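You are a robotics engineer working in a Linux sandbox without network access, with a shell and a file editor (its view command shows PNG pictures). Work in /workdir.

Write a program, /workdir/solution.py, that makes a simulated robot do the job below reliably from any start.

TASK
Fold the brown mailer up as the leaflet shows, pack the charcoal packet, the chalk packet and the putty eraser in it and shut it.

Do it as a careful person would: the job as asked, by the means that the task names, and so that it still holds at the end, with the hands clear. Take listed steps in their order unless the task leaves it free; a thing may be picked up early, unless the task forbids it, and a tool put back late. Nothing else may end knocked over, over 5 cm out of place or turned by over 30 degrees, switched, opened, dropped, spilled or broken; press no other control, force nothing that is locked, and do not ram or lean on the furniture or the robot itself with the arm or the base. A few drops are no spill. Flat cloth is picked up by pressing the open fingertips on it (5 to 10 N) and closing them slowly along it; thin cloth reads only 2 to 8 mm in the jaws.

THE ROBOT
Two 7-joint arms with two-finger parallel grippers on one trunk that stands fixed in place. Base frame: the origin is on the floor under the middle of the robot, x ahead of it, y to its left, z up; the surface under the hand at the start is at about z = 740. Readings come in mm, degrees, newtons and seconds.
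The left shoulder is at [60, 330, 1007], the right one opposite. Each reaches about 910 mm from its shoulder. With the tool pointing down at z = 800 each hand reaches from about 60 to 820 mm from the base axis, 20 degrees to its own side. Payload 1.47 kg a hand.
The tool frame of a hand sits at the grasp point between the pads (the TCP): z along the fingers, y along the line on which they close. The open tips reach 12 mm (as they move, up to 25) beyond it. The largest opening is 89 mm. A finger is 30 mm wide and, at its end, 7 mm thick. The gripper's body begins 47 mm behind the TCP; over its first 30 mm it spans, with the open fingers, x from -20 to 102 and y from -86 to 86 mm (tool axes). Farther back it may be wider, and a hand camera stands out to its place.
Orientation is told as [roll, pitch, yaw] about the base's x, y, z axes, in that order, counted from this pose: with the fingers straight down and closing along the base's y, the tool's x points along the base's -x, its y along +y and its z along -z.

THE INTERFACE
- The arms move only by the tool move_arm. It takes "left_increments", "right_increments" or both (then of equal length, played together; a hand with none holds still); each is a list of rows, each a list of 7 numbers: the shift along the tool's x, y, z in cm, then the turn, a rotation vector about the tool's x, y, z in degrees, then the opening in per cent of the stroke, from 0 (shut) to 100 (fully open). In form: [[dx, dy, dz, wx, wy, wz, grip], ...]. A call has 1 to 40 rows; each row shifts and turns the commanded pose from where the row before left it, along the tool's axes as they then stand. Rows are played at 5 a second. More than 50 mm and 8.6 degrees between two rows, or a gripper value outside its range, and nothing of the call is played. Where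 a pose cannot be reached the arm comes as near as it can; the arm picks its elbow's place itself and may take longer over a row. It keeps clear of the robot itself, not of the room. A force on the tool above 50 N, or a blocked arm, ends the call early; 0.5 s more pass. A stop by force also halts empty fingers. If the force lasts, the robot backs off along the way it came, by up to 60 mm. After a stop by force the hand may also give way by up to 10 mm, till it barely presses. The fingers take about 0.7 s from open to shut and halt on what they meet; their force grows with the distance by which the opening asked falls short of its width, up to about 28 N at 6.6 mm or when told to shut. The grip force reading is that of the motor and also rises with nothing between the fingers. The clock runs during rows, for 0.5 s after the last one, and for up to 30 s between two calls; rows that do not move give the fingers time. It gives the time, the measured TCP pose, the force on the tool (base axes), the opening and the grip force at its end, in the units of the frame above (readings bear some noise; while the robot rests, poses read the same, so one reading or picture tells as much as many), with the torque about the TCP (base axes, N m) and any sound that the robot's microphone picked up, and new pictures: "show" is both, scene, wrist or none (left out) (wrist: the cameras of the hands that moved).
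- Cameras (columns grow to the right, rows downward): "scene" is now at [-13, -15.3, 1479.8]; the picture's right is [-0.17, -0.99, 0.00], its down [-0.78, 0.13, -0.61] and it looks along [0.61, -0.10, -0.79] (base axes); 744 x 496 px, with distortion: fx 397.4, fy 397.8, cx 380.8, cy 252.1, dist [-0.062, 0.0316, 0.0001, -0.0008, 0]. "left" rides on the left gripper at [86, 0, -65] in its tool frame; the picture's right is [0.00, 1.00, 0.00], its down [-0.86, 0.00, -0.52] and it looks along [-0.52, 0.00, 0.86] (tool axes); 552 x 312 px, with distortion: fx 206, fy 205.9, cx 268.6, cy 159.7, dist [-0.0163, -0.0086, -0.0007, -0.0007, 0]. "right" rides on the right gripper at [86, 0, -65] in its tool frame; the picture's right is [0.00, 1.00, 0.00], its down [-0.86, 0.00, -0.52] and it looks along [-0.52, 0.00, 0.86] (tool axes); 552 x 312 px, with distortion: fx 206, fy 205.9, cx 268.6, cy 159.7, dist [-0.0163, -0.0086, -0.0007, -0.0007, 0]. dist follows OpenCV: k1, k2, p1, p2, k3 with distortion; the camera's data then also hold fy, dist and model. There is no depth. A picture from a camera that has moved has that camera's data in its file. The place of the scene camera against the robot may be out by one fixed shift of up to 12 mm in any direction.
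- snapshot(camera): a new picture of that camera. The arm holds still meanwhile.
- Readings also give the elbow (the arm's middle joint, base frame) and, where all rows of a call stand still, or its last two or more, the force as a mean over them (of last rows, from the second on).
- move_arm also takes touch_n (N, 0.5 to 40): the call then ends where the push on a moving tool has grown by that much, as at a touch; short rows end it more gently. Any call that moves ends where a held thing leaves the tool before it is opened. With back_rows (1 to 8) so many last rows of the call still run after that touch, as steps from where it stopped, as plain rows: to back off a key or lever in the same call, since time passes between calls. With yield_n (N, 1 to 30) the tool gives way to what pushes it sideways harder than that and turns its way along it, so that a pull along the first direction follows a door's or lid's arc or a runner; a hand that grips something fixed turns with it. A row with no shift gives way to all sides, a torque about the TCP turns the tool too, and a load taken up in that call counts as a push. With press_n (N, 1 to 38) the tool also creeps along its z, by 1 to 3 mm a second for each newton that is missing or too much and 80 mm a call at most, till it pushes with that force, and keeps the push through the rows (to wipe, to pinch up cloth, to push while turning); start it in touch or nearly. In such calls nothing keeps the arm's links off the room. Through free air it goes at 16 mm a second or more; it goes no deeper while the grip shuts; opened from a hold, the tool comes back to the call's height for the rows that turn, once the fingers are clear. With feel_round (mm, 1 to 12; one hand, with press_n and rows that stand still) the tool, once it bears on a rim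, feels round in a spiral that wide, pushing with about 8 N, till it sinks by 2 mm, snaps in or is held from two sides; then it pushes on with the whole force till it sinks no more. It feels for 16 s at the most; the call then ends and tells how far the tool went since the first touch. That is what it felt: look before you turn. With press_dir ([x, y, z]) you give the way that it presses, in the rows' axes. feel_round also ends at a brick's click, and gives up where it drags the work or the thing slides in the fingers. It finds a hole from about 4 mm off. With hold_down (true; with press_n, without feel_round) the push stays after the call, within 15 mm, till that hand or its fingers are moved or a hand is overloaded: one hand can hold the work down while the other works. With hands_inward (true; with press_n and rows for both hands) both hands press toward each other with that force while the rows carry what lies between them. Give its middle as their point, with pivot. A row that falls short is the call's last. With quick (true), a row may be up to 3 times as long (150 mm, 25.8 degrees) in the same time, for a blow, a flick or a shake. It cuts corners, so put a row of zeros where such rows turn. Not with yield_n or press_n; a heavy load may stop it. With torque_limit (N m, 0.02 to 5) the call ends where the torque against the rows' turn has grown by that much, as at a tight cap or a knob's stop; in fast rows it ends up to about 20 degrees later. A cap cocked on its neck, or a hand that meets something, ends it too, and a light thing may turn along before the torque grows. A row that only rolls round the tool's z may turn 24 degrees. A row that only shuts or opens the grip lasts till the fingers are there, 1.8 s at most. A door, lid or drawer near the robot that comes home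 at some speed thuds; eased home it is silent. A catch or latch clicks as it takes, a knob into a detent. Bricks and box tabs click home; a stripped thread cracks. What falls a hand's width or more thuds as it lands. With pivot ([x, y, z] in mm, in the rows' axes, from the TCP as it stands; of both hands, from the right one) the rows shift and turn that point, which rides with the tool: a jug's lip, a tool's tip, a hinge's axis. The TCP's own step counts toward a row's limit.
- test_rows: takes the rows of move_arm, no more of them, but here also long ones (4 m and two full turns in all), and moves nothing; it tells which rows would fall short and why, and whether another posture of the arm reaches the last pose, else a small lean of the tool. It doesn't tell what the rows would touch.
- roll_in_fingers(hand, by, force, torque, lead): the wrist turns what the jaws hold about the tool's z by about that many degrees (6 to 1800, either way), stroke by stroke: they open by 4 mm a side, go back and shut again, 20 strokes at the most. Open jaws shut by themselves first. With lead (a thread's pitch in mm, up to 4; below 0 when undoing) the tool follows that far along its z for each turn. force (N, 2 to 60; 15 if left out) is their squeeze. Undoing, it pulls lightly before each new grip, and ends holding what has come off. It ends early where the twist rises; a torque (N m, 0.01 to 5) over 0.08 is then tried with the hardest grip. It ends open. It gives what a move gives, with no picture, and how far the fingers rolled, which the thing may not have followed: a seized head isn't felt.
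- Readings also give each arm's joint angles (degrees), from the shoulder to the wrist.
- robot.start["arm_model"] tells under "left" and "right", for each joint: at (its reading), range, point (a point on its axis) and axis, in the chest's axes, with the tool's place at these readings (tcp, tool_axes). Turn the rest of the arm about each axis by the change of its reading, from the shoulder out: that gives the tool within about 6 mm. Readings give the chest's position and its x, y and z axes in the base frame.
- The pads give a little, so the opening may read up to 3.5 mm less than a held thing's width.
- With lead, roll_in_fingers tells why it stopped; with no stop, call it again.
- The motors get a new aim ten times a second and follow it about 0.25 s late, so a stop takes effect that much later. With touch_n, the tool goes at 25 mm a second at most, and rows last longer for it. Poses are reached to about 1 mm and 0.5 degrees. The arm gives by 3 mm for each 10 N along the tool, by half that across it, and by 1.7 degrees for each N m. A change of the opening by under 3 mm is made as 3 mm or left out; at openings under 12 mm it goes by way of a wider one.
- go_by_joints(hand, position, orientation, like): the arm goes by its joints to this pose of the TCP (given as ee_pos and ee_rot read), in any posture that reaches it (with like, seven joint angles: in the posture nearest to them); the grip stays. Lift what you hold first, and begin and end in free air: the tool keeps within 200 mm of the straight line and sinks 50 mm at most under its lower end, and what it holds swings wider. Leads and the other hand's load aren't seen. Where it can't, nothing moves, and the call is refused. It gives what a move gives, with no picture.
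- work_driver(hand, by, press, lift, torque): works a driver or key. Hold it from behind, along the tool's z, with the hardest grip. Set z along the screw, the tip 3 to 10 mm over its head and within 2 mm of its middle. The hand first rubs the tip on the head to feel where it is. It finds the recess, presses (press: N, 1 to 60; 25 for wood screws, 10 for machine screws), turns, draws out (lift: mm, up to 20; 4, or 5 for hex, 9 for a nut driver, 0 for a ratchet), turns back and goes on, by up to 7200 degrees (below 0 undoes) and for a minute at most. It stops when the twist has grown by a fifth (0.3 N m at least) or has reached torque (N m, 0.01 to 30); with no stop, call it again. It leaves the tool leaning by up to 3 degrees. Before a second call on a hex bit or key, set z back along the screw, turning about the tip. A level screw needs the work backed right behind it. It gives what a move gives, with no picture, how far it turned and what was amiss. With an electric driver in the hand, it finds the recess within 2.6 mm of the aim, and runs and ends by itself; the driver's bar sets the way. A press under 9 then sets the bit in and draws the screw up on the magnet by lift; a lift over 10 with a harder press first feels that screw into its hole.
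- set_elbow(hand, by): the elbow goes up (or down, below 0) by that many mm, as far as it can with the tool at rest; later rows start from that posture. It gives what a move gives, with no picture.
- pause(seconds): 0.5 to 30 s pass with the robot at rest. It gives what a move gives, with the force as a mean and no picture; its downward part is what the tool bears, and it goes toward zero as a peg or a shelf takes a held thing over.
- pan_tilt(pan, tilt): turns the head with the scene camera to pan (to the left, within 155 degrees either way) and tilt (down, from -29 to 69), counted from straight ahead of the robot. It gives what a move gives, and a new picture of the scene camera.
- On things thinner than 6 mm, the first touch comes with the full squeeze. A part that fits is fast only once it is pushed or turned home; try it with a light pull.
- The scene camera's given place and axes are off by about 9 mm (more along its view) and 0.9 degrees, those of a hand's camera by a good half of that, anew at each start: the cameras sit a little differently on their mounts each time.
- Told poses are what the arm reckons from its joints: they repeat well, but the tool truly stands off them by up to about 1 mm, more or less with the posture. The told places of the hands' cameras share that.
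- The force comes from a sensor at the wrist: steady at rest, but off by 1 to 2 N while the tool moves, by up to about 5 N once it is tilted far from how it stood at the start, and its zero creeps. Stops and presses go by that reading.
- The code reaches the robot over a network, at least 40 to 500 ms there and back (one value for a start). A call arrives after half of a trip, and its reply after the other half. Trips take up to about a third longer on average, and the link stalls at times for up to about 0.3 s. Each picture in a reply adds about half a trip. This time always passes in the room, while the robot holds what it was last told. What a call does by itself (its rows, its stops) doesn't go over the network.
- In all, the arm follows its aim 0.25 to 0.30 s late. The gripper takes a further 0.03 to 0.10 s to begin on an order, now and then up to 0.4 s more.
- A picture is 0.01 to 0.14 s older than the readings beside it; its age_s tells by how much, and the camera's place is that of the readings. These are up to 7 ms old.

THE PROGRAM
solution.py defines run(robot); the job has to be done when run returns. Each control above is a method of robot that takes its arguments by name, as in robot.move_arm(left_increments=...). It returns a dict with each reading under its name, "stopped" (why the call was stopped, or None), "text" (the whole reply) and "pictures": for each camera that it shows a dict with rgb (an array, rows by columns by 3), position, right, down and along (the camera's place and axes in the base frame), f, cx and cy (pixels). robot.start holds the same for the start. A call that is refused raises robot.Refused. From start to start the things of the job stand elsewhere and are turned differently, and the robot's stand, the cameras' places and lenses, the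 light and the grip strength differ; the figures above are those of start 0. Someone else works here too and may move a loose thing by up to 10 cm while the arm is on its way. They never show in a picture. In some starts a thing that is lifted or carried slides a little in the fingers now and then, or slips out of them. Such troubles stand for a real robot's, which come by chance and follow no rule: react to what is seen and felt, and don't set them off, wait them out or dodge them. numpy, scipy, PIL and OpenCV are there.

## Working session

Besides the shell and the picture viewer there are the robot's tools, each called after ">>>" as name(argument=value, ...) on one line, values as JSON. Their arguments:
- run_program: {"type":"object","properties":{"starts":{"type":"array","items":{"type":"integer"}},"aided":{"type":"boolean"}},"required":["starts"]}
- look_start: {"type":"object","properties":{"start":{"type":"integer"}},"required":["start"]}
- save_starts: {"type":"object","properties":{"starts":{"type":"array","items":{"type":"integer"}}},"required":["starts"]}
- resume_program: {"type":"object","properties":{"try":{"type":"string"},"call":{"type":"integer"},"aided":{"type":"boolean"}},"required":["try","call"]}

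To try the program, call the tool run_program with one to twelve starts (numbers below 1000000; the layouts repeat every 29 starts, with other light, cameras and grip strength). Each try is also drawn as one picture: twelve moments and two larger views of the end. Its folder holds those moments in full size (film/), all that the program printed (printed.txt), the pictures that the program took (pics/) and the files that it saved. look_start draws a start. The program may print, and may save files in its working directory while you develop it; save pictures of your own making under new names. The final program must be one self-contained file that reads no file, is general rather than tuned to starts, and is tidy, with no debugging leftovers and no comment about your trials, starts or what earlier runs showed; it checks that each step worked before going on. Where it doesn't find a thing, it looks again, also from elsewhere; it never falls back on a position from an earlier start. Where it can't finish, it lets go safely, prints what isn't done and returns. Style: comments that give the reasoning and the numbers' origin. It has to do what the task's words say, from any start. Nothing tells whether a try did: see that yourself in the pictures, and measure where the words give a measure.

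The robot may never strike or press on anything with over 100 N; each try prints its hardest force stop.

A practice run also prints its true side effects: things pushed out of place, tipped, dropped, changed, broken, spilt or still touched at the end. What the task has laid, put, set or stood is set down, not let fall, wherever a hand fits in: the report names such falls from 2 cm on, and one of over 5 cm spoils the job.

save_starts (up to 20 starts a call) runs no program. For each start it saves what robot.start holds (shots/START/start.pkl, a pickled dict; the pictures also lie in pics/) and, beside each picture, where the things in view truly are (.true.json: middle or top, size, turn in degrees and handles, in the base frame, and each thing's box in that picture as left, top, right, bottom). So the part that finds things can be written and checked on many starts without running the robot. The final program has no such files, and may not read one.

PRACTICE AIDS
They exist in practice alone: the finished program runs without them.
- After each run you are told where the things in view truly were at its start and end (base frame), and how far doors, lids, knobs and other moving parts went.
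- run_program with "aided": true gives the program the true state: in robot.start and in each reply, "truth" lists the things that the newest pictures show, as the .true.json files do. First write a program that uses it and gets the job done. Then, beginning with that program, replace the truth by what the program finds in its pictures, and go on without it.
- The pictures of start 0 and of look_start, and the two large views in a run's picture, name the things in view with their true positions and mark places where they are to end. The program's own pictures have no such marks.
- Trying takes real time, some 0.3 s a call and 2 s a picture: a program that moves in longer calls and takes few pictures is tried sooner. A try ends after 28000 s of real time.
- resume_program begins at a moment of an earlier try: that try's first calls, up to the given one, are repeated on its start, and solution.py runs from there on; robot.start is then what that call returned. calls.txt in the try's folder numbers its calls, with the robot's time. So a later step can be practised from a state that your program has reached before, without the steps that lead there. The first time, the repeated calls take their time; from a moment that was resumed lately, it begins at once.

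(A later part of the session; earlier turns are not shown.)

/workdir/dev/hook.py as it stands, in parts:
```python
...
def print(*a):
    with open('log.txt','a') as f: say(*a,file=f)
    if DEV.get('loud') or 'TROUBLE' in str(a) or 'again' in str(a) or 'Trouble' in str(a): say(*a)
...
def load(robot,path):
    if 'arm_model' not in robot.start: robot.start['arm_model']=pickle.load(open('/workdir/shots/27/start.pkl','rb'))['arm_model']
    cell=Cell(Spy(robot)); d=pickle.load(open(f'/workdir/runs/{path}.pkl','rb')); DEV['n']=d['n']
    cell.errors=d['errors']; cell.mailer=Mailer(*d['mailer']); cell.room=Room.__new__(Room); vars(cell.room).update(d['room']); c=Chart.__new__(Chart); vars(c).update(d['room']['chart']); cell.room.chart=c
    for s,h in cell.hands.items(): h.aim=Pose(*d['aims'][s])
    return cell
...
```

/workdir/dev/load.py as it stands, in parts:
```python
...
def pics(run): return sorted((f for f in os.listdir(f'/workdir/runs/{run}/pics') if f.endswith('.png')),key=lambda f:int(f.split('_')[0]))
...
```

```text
truly, at the start (base frame, mm): brown mailer middle [302.0, 156.0, 741.0], turned -81.0 degrees; charcoal packet middle [409.0, -200.0, 757.0], turned 105.0 degrees; brown mailer inside top [306.0, 156.0, 743.0], turned -81.0 degrees; chalk packet middle [494.0, -184.0, 757.0], turned 101.0 degrees; putty eraser middle [574.0, -168.0, 757.0], turned 98.0 degrees; brown mailer lid middle [474.0, 184.0, 741.0], turned to -0.0 degrees (shut 90.0, open 0.0); brown mailer tuck flap middle [555.0, 197.0, 741.0], turned to -0.0 degrees (shut 90.0, open 0.0); brown mailer left lid wing middle [455.0, 291.0, 741.0], turned to 0.0 degrees (shut 90.0, open 0.0); brown mailer back wall middle [389.0, 170.0, 741.0], turned to -0.0 degrees (shut 90.0, open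 0.0); brown mailer right lid wing middle [490.0, 76.0, 741.0], turned to 0.0 degrees (shut 90.0, open 0.0); brown mailer left back ear middle [369.0, 281.0, 741.0], turned to 0.0 degrees (shut 90.0, open 0.0); goods board middle [490.0, -184.0, 750.0], turned 101.0 degrees; brown mailer right back ear middle [405.0, 58.0, 741.0], turned to 0.0 degrees (shut 90.0, open 0.0); mailer leaflet middle [767.0, 168.0, 873.0], turned -89.0 degrees; brown mailer left outer wall middle [281.0, 284.0, 741.0], turned to -0.0 degrees (shut 90.0, open 0.0); brown mailer left wall top middle [274.0, 323.0, 741.0], turned to 0.0 degrees (shut 90.0, open 0.0)
truly, at the end (base frame, mm): brown mailer middle [424.0, 163.0, 741.0], turned -89.0 degrees; charcoal packet middle [408.0, -201.0, 757.0], turned 105.0 degrees; brown mailer inside top [428.0, 163.0, 743.0], turned -89.0 degrees; chalk packet middle [494.0, -184.0, 757.0], turned 101.0 degrees; putty eraser middle [574.0, -168.0, 757.0], turned 98.0 degrees; brown mailer left lid wing middle [499.0, 273.0, 861.0], turned to 0.9 degrees (shut 90.0, open 0.0); brown mailer right lid wing middle [504.0, 55.0, 861.0], turned to 0.1 degrees (shut 90.0, open 0.0); brown mailer right inner wall middle [428.0, -30.0, 785.0], turned to 0.2 degrees (shut 90.0, open 0.0); brown mailer tuck flap middle [519.0, 164.0, 943.0], turned to 0.1 degrees (shut 90.0, open 0.0); brown mailer right wall top middle [428.0, -5.0, 755.0], turned to 42.3 degrees (shut 90.0, open 0.0); brown mailer left front ear middle [387.0, 255.0, 780.0], turned to 82.2 degrees (shut 90.0, open 0.0); brown mailer left inner wall middle [421.0, 371.0, 742.0], turned to 0.1 degrees (shut 90.0, open 0.0); brown mailer right front ear middle [391.0, 71.0, 780.0], turned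 to 86.7 degrees (shut 90.0, open 0.0); brown mailer left back ear middle [460.0, 257.0, 781.0], turned to 79.8 degrees (shut 90.0, open 0.0); brown mailer left wall top middle [421.0, 332.0, 742.0], turned to -0.1 degrees (shut 90.0, open 0.0); brown mailer right back ear middle [463.0, 69.0, 780.0], turned to 78.0 degrees (shut 90.0, open 0.0)
truly, parts that move: brown mailer lid turns from 90 (shut) to 0 (open) degrees: -0 at the start, -0.6 to 9.4 on the way, 0.2 at the end; brown mailer tuck flap turns from 90 (shut) to 0 (open) degrees: -0 at the start, -0 to 0.1 on the way, 0.1 at the end; brown mailer left lid wing turns from 90 (shut) to 0 (open) degrees: 0 at the start, 0 to 1 on the way, 0.9 at the end; brown mailer back wall turns from 90 (shut) to 0 (open) degrees: -0 at the start, -0 to 89.2 on the way, 77.7 at the end; brown mailer right lid wing turns from 90 (shut) to 0 (open) degrees: 0 at the start, 0 to 0.1 on the way, 0.1 at the end; brown mailer left back ear turns from 90 (shut) to 0 (open) degrees: 0 at the start, -1.4 to 137.8 on the way, 79.8 at the end; brown mailer right back ear turns from 90 (shut) to 0 (open) degrees: 0 at the start, -3.7 to 136.1 on the way, 78 at the end; brown mailer left outer wall turns from 90 (shut) to 0 (open) degrees: -0 at the start, -0 to 3.1 on the way, 0.3 at the end
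Trouble with the front wall: a pose was out of reach.
Trouble with the right end: the right side wall does not lock.
Trouble with the right end: the right side wall does not lock.
Trouble with the right end: the right side wall does not lock.
Not done: the right end, the left end, packing the chalk packet, packing the putty eraser, packing the charcoal packet, the tuck, the left wing, the right wing, shutting the lid.

start 5234: the program ran to its end; ended at 988 s after 534 calls; force stops 0; side effects: none; picture: runs/127_start5234/film.png
truly, at the start (base frame, mm): brown mailer middle [368.0, 105.0, 741.0], turned -100.0 degrees; charcoal packet middle [606.0, -259.0, 757.0], turned -80.0 degrees; brown mailer inside top [372.0, 105.0, 743.0], turned -100.0 degrees; chalk packet middle [521.0, -269.0, 757.0], turned -83.0 degrees; putty eraser middle [439.0, -279.0, 757.0], turned -87.0 degrees; brown mailer back wall middle [455.0, 89.0, 741.0], turned to -0.0 degrees (shut 90.0, open 0.0); brown mailer lid middle [540.0, 74.0, 741.0], turned to -0.0 degrees (shut 90.0, open 0.0); brown mailer left back ear middle [474.0, 200.0, 741.0], turned to 0.0 degrees (shut 90.0, open 0.0); brown mailer right back ear middle [433.0, -21.0, 741.0], turned to 0.0 degrees (shut 90.0, open 0.0); brown mailer left lid wing middle [559.0, 181.0, 741.0], turned to 0.0 degrees (shut 90.0, open 0.0); brown mailer right lid wing middle [519.0, -33.0, 741.0], turned to 0.0 degrees (shut 90.0, open 0.0); brown mailer left outer wall middle [392.0, 233.0, 741.0], turned to -0.0 degrees (shut 90.0, open 0.0); brown mailer right outer wall middle [345.0, -23.0, 741.0], turned to -0.0 degrees (shut 90.0, open 0.0); brown mailer tuck flap middle [621.0, 59.0, 741.0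], turned to -0.0 degrees (shut 90.0, open 0.0); brown mailer front wall middle [282.0, 121.0, 741.0], turned to 0.0 degrees (shut 90.0, open 0.0); brown mailer left wall top middle [399.0, 272.0, 741.0], turned to 0.0 degrees (shut 90.0, open 0.0)
truly, at the end (base frame, mm): brown mailer right wall top middle [426.0, 40.0, 815.0], turned to 87.8 degrees (shut 90.0, open 0.0); brown mailer left wall top middle [433.0, 221.0, 814.0], turned to 92.3 degrees (shut 90.0, open 0.0); brown mailer right outer wall middle [426.0, 37.0, 778.0], turned to 89.6 degrees (shut 90.0, open 0.0); brown mailer left outer wall middle [433.0, 224.0, 778.0], turned to 89.6 degrees (shut 90.0, open 0.0); brown mailer left inner wall middle [433.0, 217.0, 779.0], turned to 87.2 degrees (shut 90.0, open 0.0); brown mailer lid middle [430.0, 130.0, 812.0], turned to 91.5 degrees (shut 90.0, open 0.0); goods board middle [525.0, -268.0, 750.0], turned -83.0 degrees; brown mailer front wall middle [378.0, 132.0, 778.0], turned to 89.3 degrees (shut 90.0, open 0.0); brown mailer back wall middle [481.0, 128.0, 778.0], turned to 91.0 degrees (shut 90.0, open 0.0)
truly, parts that move: brown mailer back wall turns from 90 (shut) to 0 (open) degrees: -0 at the start, -0 to 91.1 on the way, 91 at the end; brown mailer lid turns from 90 (shut) to 0 (open) degrees: -0 at the start, -2.1 to 91.5 on the way, 91.5 at the end; brown mailer left back ear turns from 90 (shut) to 0 (open) degrees: 0 at the start, -1.2 to 137.2 on the way, 89.5 at the end; brown mailer right back ear turns from 90 (shut) to 0 (open) degrees: 0 at the start, -4.5 to 138.3 on the way, 89.5 at the end; brown mailer left lid wing turns from 90 (shut) to 0 (open) degrees: 0 at the start, -6.4 to 159.8 on the way, 94.7 at the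 end; brown mailer right lid wing turns from 90 (shut) to 0 (open) degrees: 0 at the start, 0 to 159.3 on the way, 94.8 at the end; brown mailer left outer wall turns from 90 (shut) to 0 (open) degrees: -0 at the start, -0 to 90.2 on the way, 89.6 at the end; brown mailer right outer wall turns from 90 (shut) to 0 (open) degrees: -0 at the start, -0 to 90.3 on the way, 89.6 at the end
The mailer is folded, packed and shut.

start 5265: the program ran to its end; ended at 1009 s after 528 calls; force stops 0; side effects: none; picture: runs/127_start5265/film.png
truly, at the start (base frame, mm): brown mailer middle [440.0, 212.0, 741.0], turned -86.0 degrees; charcoal packet middle [608.0, -323.0, 757.0], turned -135.0 degrees; brown mailer inside top [444.0, 212.0, 743.0], turned -86.0 degrees; chalk packet middle [551.0, -258.0, 757.0], turned -139.0 degrees; putty eraser middle [496.0, -197.0, 757.0], turned -142.0 degrees; goods board middle [553.0, -261.0, 750.0], turned -139.0 degrees; brown mailer right inner wall middle [455.0, 3.0, 741.0], turned to 0.0 degrees (shut 90.0, open 0.0); brown mailer front wall middle [353.0, 205.0, 741.0], turned to -0.0 degrees (shut 90.0, open 0.0); brown mailer right wall top middle [452.0, 42.0, 741.0], turned to 0.0 degrees (shut 90.0, open 0.0); brown mailer back wall middle [528.0, 218.0, 741.0], turned to -0.0 degrees (shut 90.0, open 0.0); brown mailer right outer wall middle [449.0, 82.0, 741.0], turned to -0.0 degrees (shut 90.0, open 0.0); brown mailer right front ear middle [362.0, 93.0, 741.0], turned to -0.0 degrees (shut 90.0, open 0.0); brown mailer right back ear middle [535.0, 105.0, 741.0], turned to 0.0 degrees (shut 90.0, open 0.0); brown mailer left front ear middle [346.0, 318.0, 741.0], turned to -0.0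 degrees (shut 90.0, open 0.0); brown mailer left outer wall middle [431.0, 341.0, 741.0], turned to -0.0 degrees (shut 90.0, open 0.0); brown mailer left back ear middle [519.0, 330.0, 741.0], turned to 0.0 degrees (shut 90.0, open 0.0)
truly, at the end (base frame, mm): brown mailer middle [426.0, 123.0, 741.0], turned -89.0 degrees; brown mailer right wall top middle [428.0, 33.0, 815.0], turned to 89.4 degrees (shut 90.0, open 0.0); brown mailer left wall top middle [424.0, 214.0, 814.0], turned to 91.8 degrees (shut 90.0, open 0.0); brown mailer right outer wall middle [428.0, 30.0, 778.0], turned to 89.6 degrees (shut 90.0, open 0.0); brown mailer left outer wall middle [423.0, 217.0, 778.0], turned to 89.6 degrees (shut 90.0, open 0.0); brown mailer left inner wall middle [424.0, 210.0, 779.0], turned to 87.6 degrees (shut 90.0, open 0.0); brown mailer lid middle [426.0, 123.0, 812.0], turned to 91.5 degrees (shut 90.0, open 0.0); goods board middle [553.0, -261.0, 750.0], turned -139.0 degrees; brown mailer front wall middle [374.0, 122.0, 778.0], turned to 89.3 degrees (shut 90.0, open 0.0); brown mailer back wall middle [477.0, 125.0, 778.0], turned to 91.0 degrees (shut 90.0, open 0.0)
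truly, parts that move: brown mailer right inner wall turns from 90 (shut) to 0 (open) degrees: 0 at the start, 0 to 99.5 on the way, 90.1 at the end; brown mailer front wall turns from 90 (shut) to 0 (open) degrees: -0 at the start, -0 to 133.8 on the way, 89.3 at the end; brown mailer right wall top turns from 90 (shut) to 0 (open) degrees: 0 at the start, -0.3 to 99.3 on the way, 89.4 at the end; brown mailer back wall turns from 90 (shut) to 0 (open) degrees: -0 at the start, -0 to 91.1 on the way, 91 at the end; brown mailer right outer wall turns from 90 (shut) to 0 (open) degrees: -0 at the start, -0 to 90.3 on the way, 89.6 at the end; brown mailer right front ear turns from 90 (shut) to 0 (open) degrees: -0 at the start, -0 to 148 on the way, 89.5 at the end; brown mailer right back ear turns from 90 (shut) to 0 (open) degrees: 0 at the start, -4.4 to 140 on the way, 89.5 at the end; brown mailer left front ear turns from 90 (shut) to 0 (open) degrees: -0 at the start, -0 to 140.8 on the way, 89.5 at the end
The mailer is folded, packed and shut.

start 5296: the program ran to its end; ended at 937 s after 532 calls; force stops 0; side effects: none; picture: runs/127_start5296/film.png
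truly, at the start (base frame, mm): brown mailer middle [382.0, 69.0, 741.0], turned -107.0 degrees; charcoal packet middle [571.0, -185.0, 757.0], turned -6.0 degrees; brown mailer inside top [386.0, 68.0, 743.0], turned -107.0 degrees; chalk packet middle [557.0, -270.0, 757.0], turned -10.0 degrees; putty eraser middle [544.0, -350.0, 757.0], turned -13.0 degrees; brown mailer front wall middle [298.0, 95.0, 741.0], turned to -0.0 degrees (shut 90.0, open 0.0); brown mailer left outer wall middle [419.0, 194.0, 741.0], turned to -0.0 degrees (shut 90.0, open 0.0); brown mailer back wall middle [466.0, 44.0, 741.0], turned to -0.0 degrees (shut 90.0, open 0.0); brown mailer left front ear middle [331.0, 202.0, 741.0], turned to -0.0 degrees (shut 90.0, open 0.0); brown mailer left back ear middle [497.0, 152.0, 741.0], turned to 0.0 degrees (shut 90.0, open 0.0); brown mailer left wall top middle [431.0, 232.0, 741.0], turned to 0.0 degrees (shut 90.0, open 0.0); brown mailer right outer wall middle [344.0, -55.0, 741.0], turned to -0.0 degrees (shut 90.0, open 0.0); brown mailer right front ear middle [266.0, -14.0, 741.0], turned to -0.0 degrees (shut 90.0, open 0.0); brown mailer right back ear middle [432.0, -63.0, 741.0], turned to 0.0 degrees (shut 90.0, open 0.0); brown mailer left inner wall middle [442.0, 269.0, 741.0], turned to 0.0 degrees (shut 90.0, open 0.0); brown mailer lid middle [549.0, 19.0, 741.0], turned to -0.0 degrees (shut 90.0, open 0.0)
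truly, at the end (base frame, mm): brown mailer right wall top middle [423.0, 46.0, 815.0], turned to 88.3 degrees (shut 90.0, open 0.0); brown mailer left wall top middle [430.0, 226.0, 814.0], turned to 92.0 degrees (shut 90.0, open 0.0); brown mailer right outer wall middle [423.0, 42.0, 778.0], turned to 89.6 degrees (shut 90.0, open 0.0); brown mailer left outer wall middle [430.0, 229.0, 778.0], turned to 89.6 degrees (shut 90.0, open 0.0); brown mailer left inner wall middle [430.0, 222.0, 779.0], turned to 87.5 degrees (shut 90.0, open 0.0); brown mailer lid middle [427.0, 136.0, 812.0], turned to 91.5 degrees (shut 90.0, open 0.0); brown mailer front wall middle [375.0, 138.0, 778.0], turned to 89.3 degrees (shut 90.0, open 0.0); goods board middle [558.0, -266.0, 750.0], turned -9.0 degrees; brown mailer back wall middle [477.0, 134.0, 778.0], turned to 91.0 degrees (shut 90.0, open 0.0)
truly, parts that move: brown mailer front wall turns from 90 (shut) to 0 (open) degrees: -0 at the start, -0 to 133.1 on the way, 89.3 at the end; brown mailer left outer wall turns from 90 (shut) to 0 (open) degrees: -0 at the start, -0 to 90.3 on the way, 89.6 at the end; brown mailer back wall turns from 90 (shut) to 0 (open) degrees: -0 at the start, -0 to 91.1 on the way, 91 at the end; brown mailer left front ear turns from 90 (shut) to 0 (open) degrees: -0 at the start, -0 to 139.4 on the way, 89.5 at the end; brown mailer left back ear turns from 90 (shut) to 0 (open) degrees: 0 at the start, -1.1 to 137 on the way, 89.5 at the end; brown mailer left wall top turns from 90 (shut) to 0 (open) degrees: 0 at the start, 0 to 99.5 on the way, 92 at the end; brown mailer right outer wall turns from 90 (shut) to 0 (open) degrees: -0 at the start, -0.1 to 90.3 on the way, 89.6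 at the end; brown mailer right front ear turns from 90 (shut) to 0 (open) degrees: -0 at the start, -0 to 147.5 on the way, 89.4 at the end
The putty eraser: it has moved. Trying again.
The mailer is folded, packed and shut.

start 5327: the program ran to its end; ended at 1100 s after 542 calls; force stops 0; side effects: none; picture: runs/127_start5327/film.png
truly, at the start (base frame, mm): brown mailer middle [491.0, 218.0, 741.0], turned -146.0 degrees; charcoal packet middle [632.0, -206.0, 757.0], turned -104.0 degrees; brown mailer inside top [493.0, 214.0, 743.0], turned -146.0 degrees; chalk packet middle [550.0, -180.0, 757.0], turned -108.0 degrees; putty eraser middle [472.0, -155.0, 757.0], turned -111.0 degrees; brown mailer front wall middle [442.0, 290.0, 741.0], turned to 0.0 degrees (shut 90.0, open 0.0); brown mailer left front ear middle [536.0, 352.0, 741.0], turned to -0.0 degrees (shut 90.0, open 0.0); brown mailer right front ear middle [349.0, 227.0, 741.0], turned to -0.0 degrees (shut 90.0, open 0.0); brown mailer left outer wall middle [599.0, 290.0, 741.0], turned to -0.0 degrees (shut 90.0, open 0.0); brown mailer back wall middle [540.0, 144.0, 741.0], turned to -0.0 degrees (shut 90.0, open 0.0); brown mailer right outer wall middle [383.0, 145.0, 741.0], turned to -0.0 degrees (shut 90.0, open 0.0); goods board middle [554.0, -181.0, 750.0], turned -108.0 degrees; brown mailer left wall top middle [632.0, 312.0, 741.0], turned to 0.0 degrees (shut 90.0, open 0.0); brown mailer left back ear middle [633.0, 209.0, 741.0], turned to 0.0 degrees (shut 90.0, open 0.0); brown mailer right back ear middle [446.0, 83.0, 741.0], turned to 0.0 degrees (shut 90.0, open 0.0); brown mailer right wall top middle [350.0, 123.0, 741.0], turned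 to 0.0 degrees (shut 90.0, open 0.0)
truly, at the end (base frame, mm): brown mailer right wall top middle [434.0, 123.0, 815.0], turned to 87.7 degrees (shut 90.0, open 0.0); brown mailer left wall top middle [433.0, 304.0, 814.0], turned to 91.2 degrees (shut 90.0, open 0.0); brown mailer right outer wall middle [434.0, 120.0, 778.0], turned to 89.6 degrees (shut 90.0, open 0.0); brown mailer right lid wing middle [436.0, 134.0, 786.0], turned to 95.7 degrees (shut 90.0, open 0.0); brown mailer left outer wall middle [433.0, 307.0, 778.0], turned to 89.6 degrees (shut 90.0, open 0.0); brown mailer left inner wall middle [433.0, 300.0, 779.0], turned to 88.3 degrees (shut 90.0, open 0.0); brown mailer lid middle [434.0, 213.0, 812.0], turned to 91.5 degrees (shut 90.0, open 0.0); goods board middle [554.0, -181.0, 750.0], turned -108.0 degrees; brown mailer front wall middle [382.0, 213.0, 778.0], turned to 89.3 degrees (shut 90.0, open 0.0); brown mailer back wall middle [484.0, 214.0, 778.0], turned to 91.0 degrees (shut 90.0, open 0.0)
truly, parts that move: brown mailer front wall turns from 90 (shut) to 0 (open) degrees: 0 at the start, 0 to 132.6 on the way, 89.3 at the end; brown mailer left front ear turns from 90 (shut) to 0 (open) degrees: -0 at the start, -0 to 139.5 on the way, 89.5 at the end; brown mailer right front ear turns from 90 (shut) to 0 (open) degrees: -0 at the start, -0 to 145.8 on the way, 89.4 at the end; brown mailer left outer wall turns from 90 (shut) to 0 (open) degrees: -0 at the start, -0 to 90.2 on the way, 89.6 at the end; brown mailer back wall turns from 90 (shut) to 0 (open) degrees: -0 at the start, -0 to 91.1 on the way, 91 at the end; brown mailer right outer wall turns from 90 (shut) to 0 (open) degrees: -0 at the start, -0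 to 90.3 on the way, 89.6 at the end; brown mailer left wall top turns from 90 (shut) to 0 (open) degrees: 0 at the start, 0 to 98.9 on the way, 91.2 at the end; brown mailer left back ear turns from 90 (shut) to 0 (open) degrees: 0 at the start, -0.4 to 136.7 on the way, 89.5 at the end
The mailer is folded, packed and shut.

start 5357: the program ran to its end; ended at 1074 s after 545 calls; force stops 0; side effects: none; picture: runs/127_start5357/film.png
truly, at the start (base frame, mm): brown mailer middle [482.0, 219.0, 741.0], turned -106.0 degrees; charcoal packet middle [572.0, -239.0, 757.0], turned 145.0 degrees; brown mailer inside top [486.0, 218.0, 743.0], turned -106.0 degrees; chalk packet middle [626.0, -171.0, 757.0], turned 142.0 degrees; putty eraser middle [676.0, -107.0, 757.0], turned 138.0 degrees; brown mailer front wall middle [397.0, 243.0, 741.0], turned to -0.0 degrees (shut 90.0, open 0.0); brown mailer right front ear middle [368.0, 134.0, 741.0], turned to -0.0 degrees (shut 90.0, open 0.0); brown mailer right outer wall middle [447.0, 94.0, 741.0], turned to -0.0 degrees (shut 90.0, open 0.0); brown mailer left front ear middle [428.0, 351.0, 741.0], turned to -0.0 degrees (shut 90.0, open 0.0); brown mailer back wall middle [567.0, 196.0, 741.0], turned to -0.0 degrees (shut 90.0, open 0.0); brown mailer right wall top middle [436.0, 56.0, 741.0], turned to 0.0 degrees (shut 90.0, open 0.0); brown mailer left outer wall middle [516.0, 345.0, 741.0], turned to -0.0 degrees (shut 90.0, open 0.0); brown mailer right back ear middle [535.0, 88.0, 741.0], turned to 0.0 degrees (shut 90.0, open 0.0); brown mailer right inner wall middle [426.0, 18.0, 741.0], turned to 0.0 degrees (shut 90.0, open 0.0); brown mailer left wall top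 middle [527.0, 383.0, 741.0], turned to 0.0 degrees (shut 90.0, open 0.0); brown mailer left back ear middle [595.0, 305.0, 741.0], turned to 0.0 degrees (shut 90.0, open 0.0)
truly, at the end (base frame, mm): brown mailer right wall top middle [445.0, 84.0, 815.0], turned to 87.7 degrees (shut 90.0, open 0.0); brown mailer left wall top middle [433.0, 264.0, 814.0], turned to 93.1 degrees (shut 90.0, open 0.0); brown mailer right outer wall middle [445.0, 80.0, 778.0], turned to 89.6 degrees (shut 90.0, open 0.0); brown mailer left outer wall middle [433.0, 267.0, 778.0], turned to 89.6 degrees (shut 90.0, open 0.0); brown mailer left inner wall middle [433.0, 260.0, 779.0], turned to 86.4 degrees (shut 90.0, open 0.0); brown mailer lid middle [439.0, 174.0, 812.0], turned to 91.5 degrees (shut 90.0, open 0.0); brown mailer front wall middle [387.0, 170.0, 778.0], turned to 89.3 degrees (shut 90.0, open 0.0); goods board middle [623.0, -174.0, 750.0], turned 142.0 degrees; brown mailer back wall middle [490.0, 177.0, 778.0], turned to 91.0 degrees (shut 90.0, open 0.0)
truly, parts that move: brown mailer front wall turns from 90 (shut) to 0 (open) degrees: -0 at the start, -0 to 133.8 on the way, 89.3 at the end; brown mailer right front ear turns from 90 (shut) to 0 (open) degrees: -0 at the start, -0 to 149.2 on the way, 89.5 at the end; brown mailer right outer wall turns from 90 (shut) to 0 (open) degrees: -0 at the start, -0 to 90.3 on the way, 89.6 at the end; brown mailer left front ear turns from 90 (shut) to 0 (open) degrees: -0 at the start, -0 to 141.9 on the way, 89.5 at the end; brown mailer back wall turns from 90 (shut) to 0 (open) degrees: -0 at the start, -0 to 91.1 on the way, 91 at the end; brown mailer right wall top turns from 90 (shut) to 0 (open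) degrees: 0 at the start, -0.3 to 98.6 on the way, 87.7 at the end; brown mailer left outer wall turns from 90 (shut) to 0 (open) degrees: -0 at the start, -0 to 90.3 on the way, 89.6 at the end; brown mailer right back ear turns from 90 (shut) to 0 (open) degrees: 0 at the start, -3.7 to 137.1 on the way, 89.5 at the end
The mailer is folded, packed and shut.
```

View /workdir/runs/127_start5202/film.png

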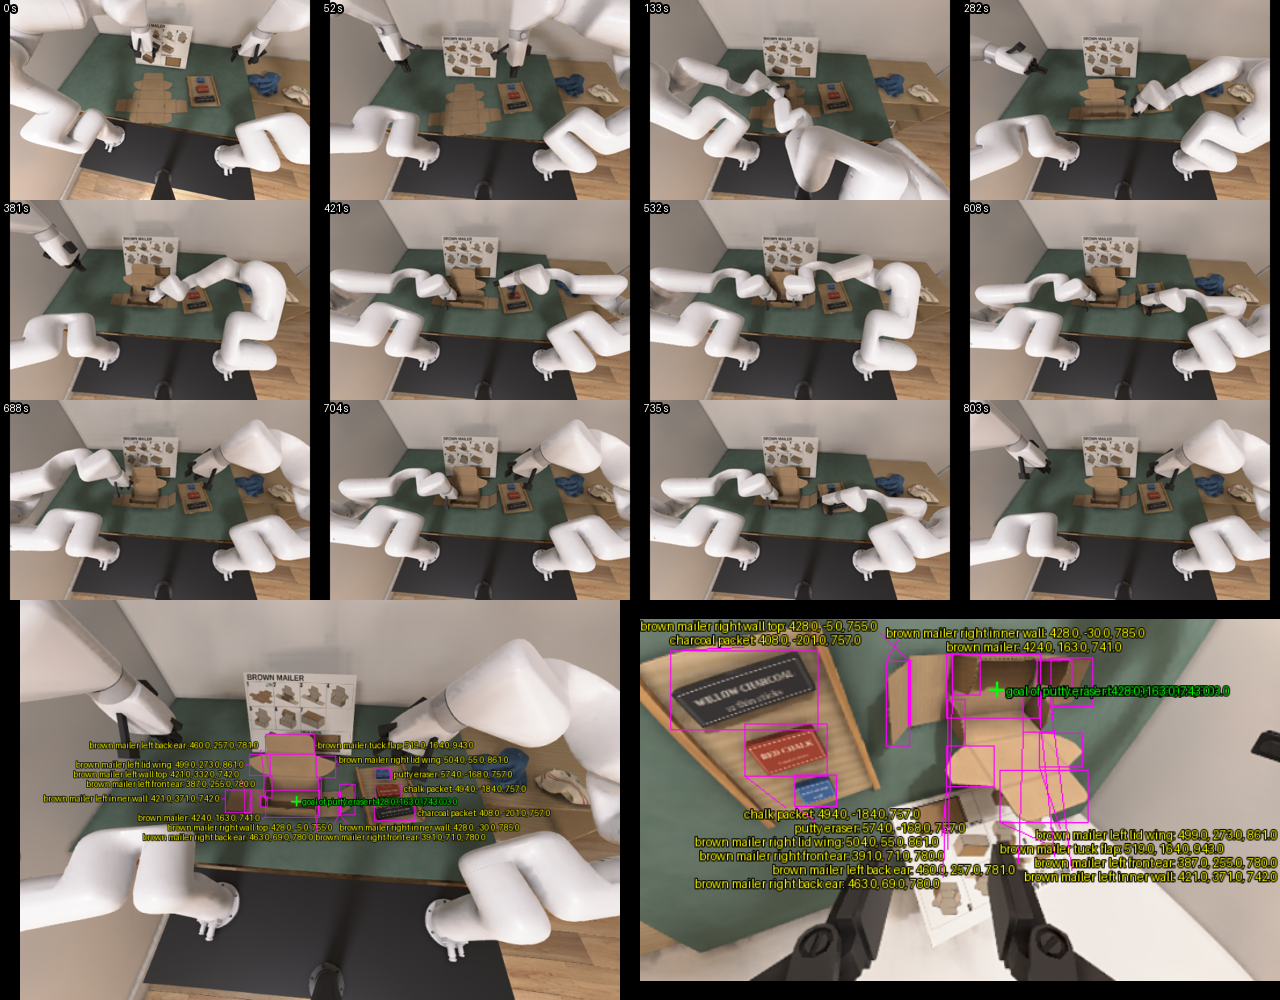

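View /workdir/runs/127_start5172/film.png

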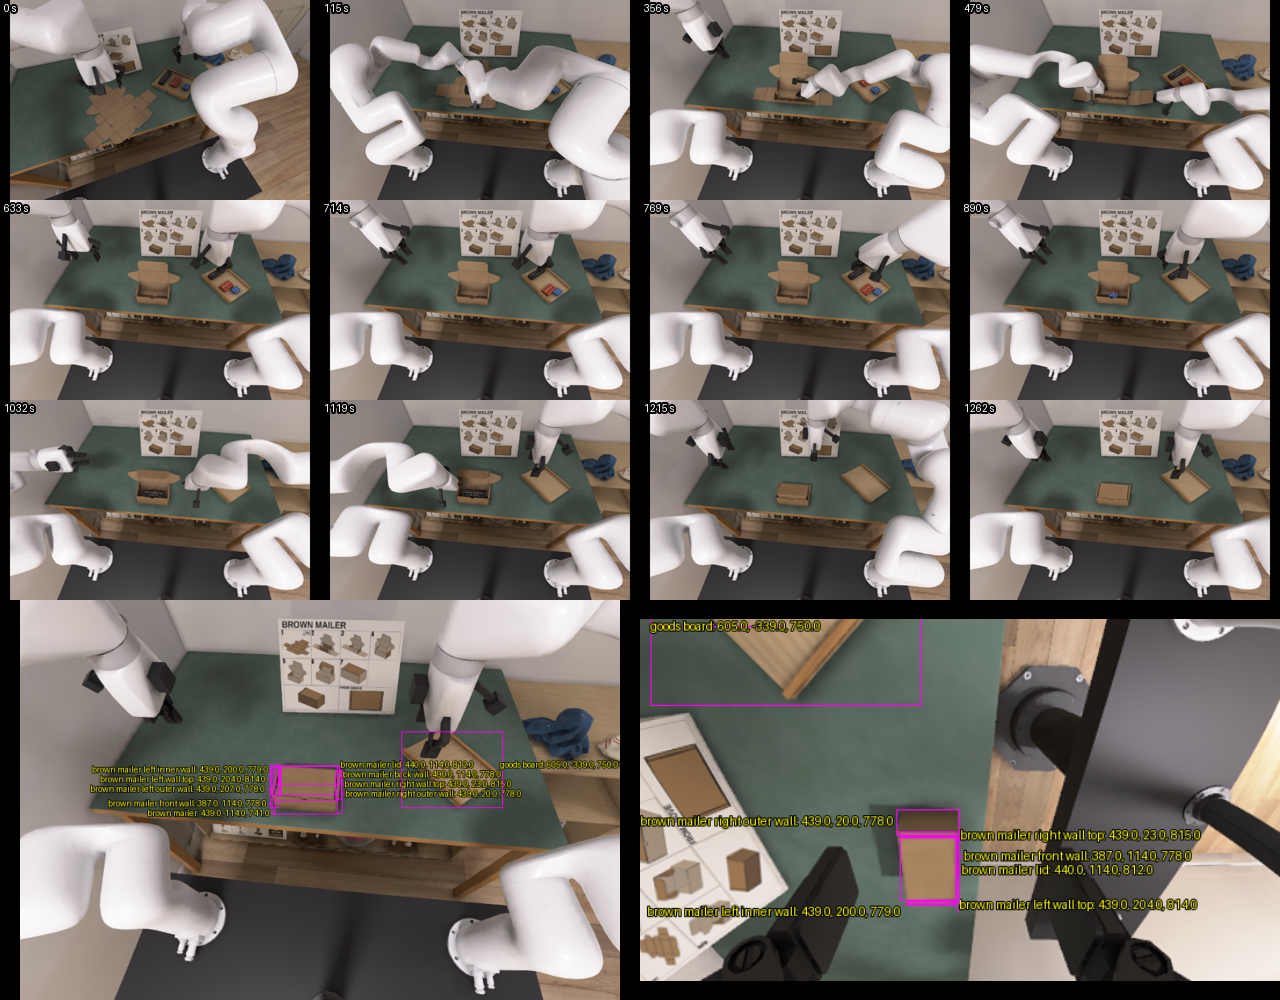

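```bash
cd /workdir; ls runs/127_start5202/pics | grep png | tr '\n' ' '; echo; awk '$1>=150 && $1<=300' runs/127_start5202/calls.txt | awk '{printf "%s:%s:%s ", $1,$2,substr($4,1,4)}'; echo; cat dev/load.py
```

```text
000_left.png 000_right.png 000_scene.png 004_scene.png 005_scene.png 009_right.png 010_left.png 011_scene.png 015_right.png 016_left.png 017_scene.png 022_right.png 023_left.png 024_scene.png 034_scene.png 035_right.png 036_left.png 042_scene.png 043_right.png 044_left.png 058_scene.png 059_right.png 060_left.png 071_scene.png 072_right.png 073_left.png 091_scene.png 092_right.png 093_left.png 104_scene.png 105_right.png 106_left.png 118_scene.png 119_right.png 120_left.png 127_scene.png 128_right.png 129_left.png 130_scene.png 131_right.png 132_left.png 147_scene.png 148_right.png 149_left.png 157_scene.png 158_right.png 159_left.png 160_scene.png 161_right.png 162_left.png 174_scene.png 175_right.png 176_left.png 181_scene.png 182_right.png 183_left.png 191_scene.png 192_right.png 193_left.png 201_scene.png 202_right.png 203_left.png 210_scene.png 211_right.png 212_left.png 216_scene.png 217_right.png 218_left.png 225_scene.png 226_right.png 227_left.png 235_scene.png 236_right.png 237_left.png 243_scene.png 244_right.png 245_left.png 249_scene.png 250_right.png 251_left.png 256_scene.png 257_right.png 258_left.png 262_scene.png 263_right.png 264_left.png 270_scene.png 271_right.png 272_left.png 276_scene.png 277_right.png 278_left.png 284_scene.png 285_right.png 286_left.png 294_scene.png 295_right.png 296_left.png 299_scene.png 300_right.png 301_left.png 306_scene.png 307_right.png 308_left.png 312_scene.png 313_right.png 314_left.png 346_scene.png 347_right.png 348_left.png 354_scene.png 355_right.png 356_left.png 362_scene.png 363_right.png 364_left.png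 373_scene.png 374_right.png 375_left.png 378_scene.png 379_right.png 380_left.png 385_scene.png 386_right.png 387_left.png 391_scene.png 392_right.png 393_left.png 425_scene.png 426_right.png 427_left.png 433_scene.png 434_right.png 435_left.png 441_scene.png 442_right.png 443_left.png 448_scene.png 449_right.png 450_left.png 459_scene.png 460_right.png 461_left.png 464_scene.png 465_right.png 466_left.png 471_scene.png 472_right.png 473_left.png 477_scene.png 478_right.png 479_left.png 
150:301.6:snap 151:301.7:snap 152:303.7:move 153:305.5:move 154:309.4:move 155:311.0:move 156:311.1:snap 157:311.2:snap 158:311.4:snap 159:312.8:move 160:314.6:move 161:315.9:move 162:317.7:move 163:319.4:go_b 164:319.6:test 165:322.0:move 166:322.1:snap 167:322.2:snap 168:322.4:snap 169:324.6:move 170:326.4:move 171:327.9:move 172:329.3:move 173:334.0:go_b 174:334.1:test 175:336.2:move 176:336.3:snap 177:336.4:snap 178:336.6:snap 179:339.0:move 180:342.4:move 181:351.0:paus 182:355.2:move 183:356.9:move 184:357.0:snap 185:357.1:snap 186:357.3:snap 187:359.3:go_b 188:359.4:test 189:361.6:move 190:361.7:snap 191:361.9:snap 192:362.0:snap 193:363.8:move 194:367.1:move 195:375.6:paus 196:379.6:move 197:381.3:move 198:381.4:snap 199:381.6:snap 200:381.7:snap 201:383.3:move 202:386.2:move 203:387.8:move 204:389.4:move 205:395.5:go_b 206:395.6:test 207:397.9:move 208:397.9:snap 209:398.1:snap 210:398.2:snap 211:399.8:move 212:401.5:move 213:403.6:move 214:404.8:move 215:406.3:move 216:406.4:snap 217:406.6:snap 218:406.8:snap 219:408.3:move 220:409.7:move 221:410.7:move 222:410.8:snap 223:411.0:snap 224:411.2:snap 225:412.1:move 226:413.0:move 227:413.8:move 228:414.7:move 229:414.8:snap 230:415.0:snap 231:415.2:snap 232:418.6:go_b 233:418.7:test 234:420.7:move 235:420.8:snap 236:420.9:snap 237:421.1:snap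 238:423.5:move 239:426.9:move 240:435.5:paus 241:439.8:move 242:441.4:move 243:441.5:snap 244:441.7:snap 245:441.8:snap 246:449.0:go_b 247:449.1:test 248:451.4:move 249:451.6:snap 250:451.7:snap 251:451.8:snap 252:453.6:move 253:456.9:move 254:465.5:paus 255:469.3:move 256:471.0:move 257:471.1:snap 258:471.2:snap 259:471.4:snap 260:477.8:go_b 261:477.9:test 262:482.6:move 263:484.6:move 264:486.1:move 265:489.5:move 266:491.0:move 267:491.1:snap 268:491.2:snap 269:491.4:snap 270:493.4:move 271:494.6:move 272:494.7:snap 273:494.9:snap 274:495.0:snap 275:496.0:move 276:498.2:move 277:499.5:move 278:501.0:move 279:501.1:snap 280:501.2:snap 281:501.4:snap 282:502.8:move 283:503.8:move 284:504.6:move 285:504.7:snap 286:504.9:snap 287:505.0:snap 288:510.0:move 289:514.5:move 290:517.2:move 291:519.2:move 292:520.7:move 293:524.0:move 294:526.4:move 295:529.2:move 296:531.9:move 297:533.9:move 298:535.4:move 299:539.0:move 300:541.2:move 
import glob,pickle,json,numpy as np
np.set_printoptions(precision=1,suppress=True,linewidth=200)
for f in sorted(glob.glob('/workdir/src/*.py')): exec(compile(open(f).read(),f,'exec'))
def shot(s):
    T={}
    for c in ['scene','left','right']:
        for t in json.load(open(f'/workdir/shots/{s}/pics/000_{c}.true.json'))['things']: T[t['name']]=t
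    return pickle.load(open(f'/workdir/shots/{s}/start.pkl','rb')),T
def pic(path):
    d=json.load(open(path.replace('.png','.json'))); d={k:(np.array(v) if isinstance(v,list) else v) for k,v in d.items()}; d['rgb']=cv2.imread(path)[...,::-1]; return d
import os
def state(run,tag):
    d=pickle.load(open(f'/workdir/runs/{run}/state_{tag}.pkl','rb')); return d['errors'],Mailer(*d['mailer'])
def pics(run): return sorted((f for f in os.listdir(f'/workdir/runs/{run}/pics') if f.endswith('.png')),key=lambda f:int(f.split('_')[0]))
def vw(run,f,errors): return View(pic(f'/workdir/runs/{run}/pics/{f}'),errors[f.split('_')[1][:-4]])
def overlay(view,m,size=(552,368),zoom=True):
    im=np.ascontiguousarray(view.picture['rgb'][...,::-1]); k=3; im=cv2.resize(im,None,fx=k,fy=k,interpolation=cv2.INTER_CUBIC)
    for f in m.faces()[::2]: cv2.polylines(im,[np.round((view.project(f)+.5)*k).astype(np.int32)],True,(0,255,255),1,cv2.LINE_AA)
    if zoom and im.shape[1]>2000:
        c=view.project([m.to_base((0,0,70))])[0]*k; im=cv2.getRectSubPix(im,(900,600),(float(c[0]),float(c[1])))
    return cv2.resize(im,size,interpolation=cv2.INTER_AREA)
def fake(run,tag):
    d=pickle.load(open(f'/workdir/runs/{run}/state_{tag}.pkl','rb'))
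    class C: pass
    cell=C(); cell.errors=d['errors']; cell.mailer=Mailer(*d['mailer']); cell.room=Room.__new__(Room); vars(cell.room).update(d['room']); c=Chart.__new__(Chart); vars(c).update(d['room']['chart']); cell.room.chart=c
    return cell
def rebuild(run):
    "state pkl (errors, room) of a try made with the final build"
    P=pics(run); P=[p for p in P if int(p.split('_')[0])>3]
    class H:
        def __init__(s,n): s.name=n
        def swing(s,*a): pass
        def pose(s,*a,**k): pass
    class C:
        hands={1:H('right'),-1:H('left')}; errors={c:np.zeros(6) for c in('scene','right','left')}
        def call(s,*a,**k):
            assert 'scene' in P.pop(0)
        def view(s,c):
            f=P.pop(0); assert c in f,(c,f); return vw(run,f,s.errors)
    cell=C(); scenes=[find_blank(cell),*calibrate(cell)]; room=Room(scenes,cell.mailer)
    pickle.dump(dict(n=0,errors=cell.errors,mailer=(cell.mailer.origin,cell.mailer.yaw,{}),room={k:(vars(v) if k=='chart' else v) for k,v in vars(room).items()},aims=None),open(f'/workdir/runs/{run}/state_x.pkl','wb'))
    return cell
```

```bash
cd /workdir && ls runs/127_start5202/film; awk '$1>=300 && $1<=345' runs/127_start5202/calls.txt | awk '{printf "%s:%s:%s ", $1,$2,substr($4,1,4)}'; python3 - <<'E'
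exec(open('dev/load.py').read())
run='127_start5202'
import json
for f in pics(run):
    n=int(f[:3])
    if 250<=n<=350 and 'scene' in f: print(f,{k:v for k,v in json.load(open(f'runs/{run}/pics/'+f.replace('.png','.json'))).items() if k in('time','time_s','call')})
E
head -c 600 runs/127_start5202/pics/276_scene.json
```

```text
00_0s.png
01_52s.png
02_133s.png
03_282s.png
04_381s.png
05_421s.png
06_532s.png
07_608s.png
08_688s.png
09_704s.png
10_735s.png
11_803s.png
300:541.2:move 301:544.1:move 302:546.7:move 303:548.8:move 304:550.2:move 305:554.1:move 306:556.4:move 307:559.2:move 308:561.4:move 309:563.1:move 310:564.5:move 311:566.8:move 312:568.6:move 313:570.1:move 314:571.3:go_b 315:571.4:test 316:573.6:move 317:573.7:snap 318:573.9:snap 319:574.0:snap 320:575.6:move 321:577.3:move 322:579.7:move 323:580.9:move 324:582.4:move 325:582.5:snap 326:582.6:snap 327:582.8:snap 328:584.0:move 329:585.1:move 330:586.1:move 331:587.0:move 332:588.0:move 333:588.1:snap 334:588.3:snap 335:588.4:snap 336:590.2:move 337:591.6:go_b 338:591.7:test 339:596.4:move 340:598.4:move 341:599.9:move 342:603.3:move 343:604.8:move 344:604.8:snap 345:605.0:snap 256_scene.png {}
262_scene.png {}
270_scene.png {}
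276_scene.png {}
284_scene.png {}
294_scene.png {}
299_scene.png {}
306_scene.png {}
312_scene.png {}
346_scene.png {}
{"position": [-20.3, 7.1, 1470.9], "right": [0.0864, -0.9963, 0.0], "down": [-0.8448, -0.0733, -0.5301], "along": [0.5281, 0.0459, -0.8479], "f": 291.8, "cx": 380.8, "cy": 252.1, "fy": 292.1, "dist": [-0.062, 0.0316, 0.0001, -0.0008, 0], "model": "radial", "age_s": 0.028}
```

```bash
cd /workdir && python3 - <<'E'
exec(open('dev/load.py').read())
def row(run,n):
    ims=[]
    for k,c in enumerate(('scene','right','left')):
        im=cv2.imread(f'runs/{run}/pics/{n+k:03d}_{c}.png')
        if c=='scene': im=im[200:340,250:498]
        ims.append(cv2.resize(im,(552,312),interpolation=cv2.INTER_CUBIC))
    return np.hstack(ims)
print([f for f in pics('127_start5234') if 'scene' in f and 230<int(f[:3])<330])
cv2.imwrite('/tmp/a.png',np.vstack([row('127_start5202',n) for n in (284,294,312)]))
E
```

```text
['232_scene.png', '238_scene.png', '247_scene.png', '253_scene.png', '261_scene.png', '271_scene.png', '276_scene.png', '283_scene.png', '289_scene.png', '309_scene.png', '323_scene.png']
```

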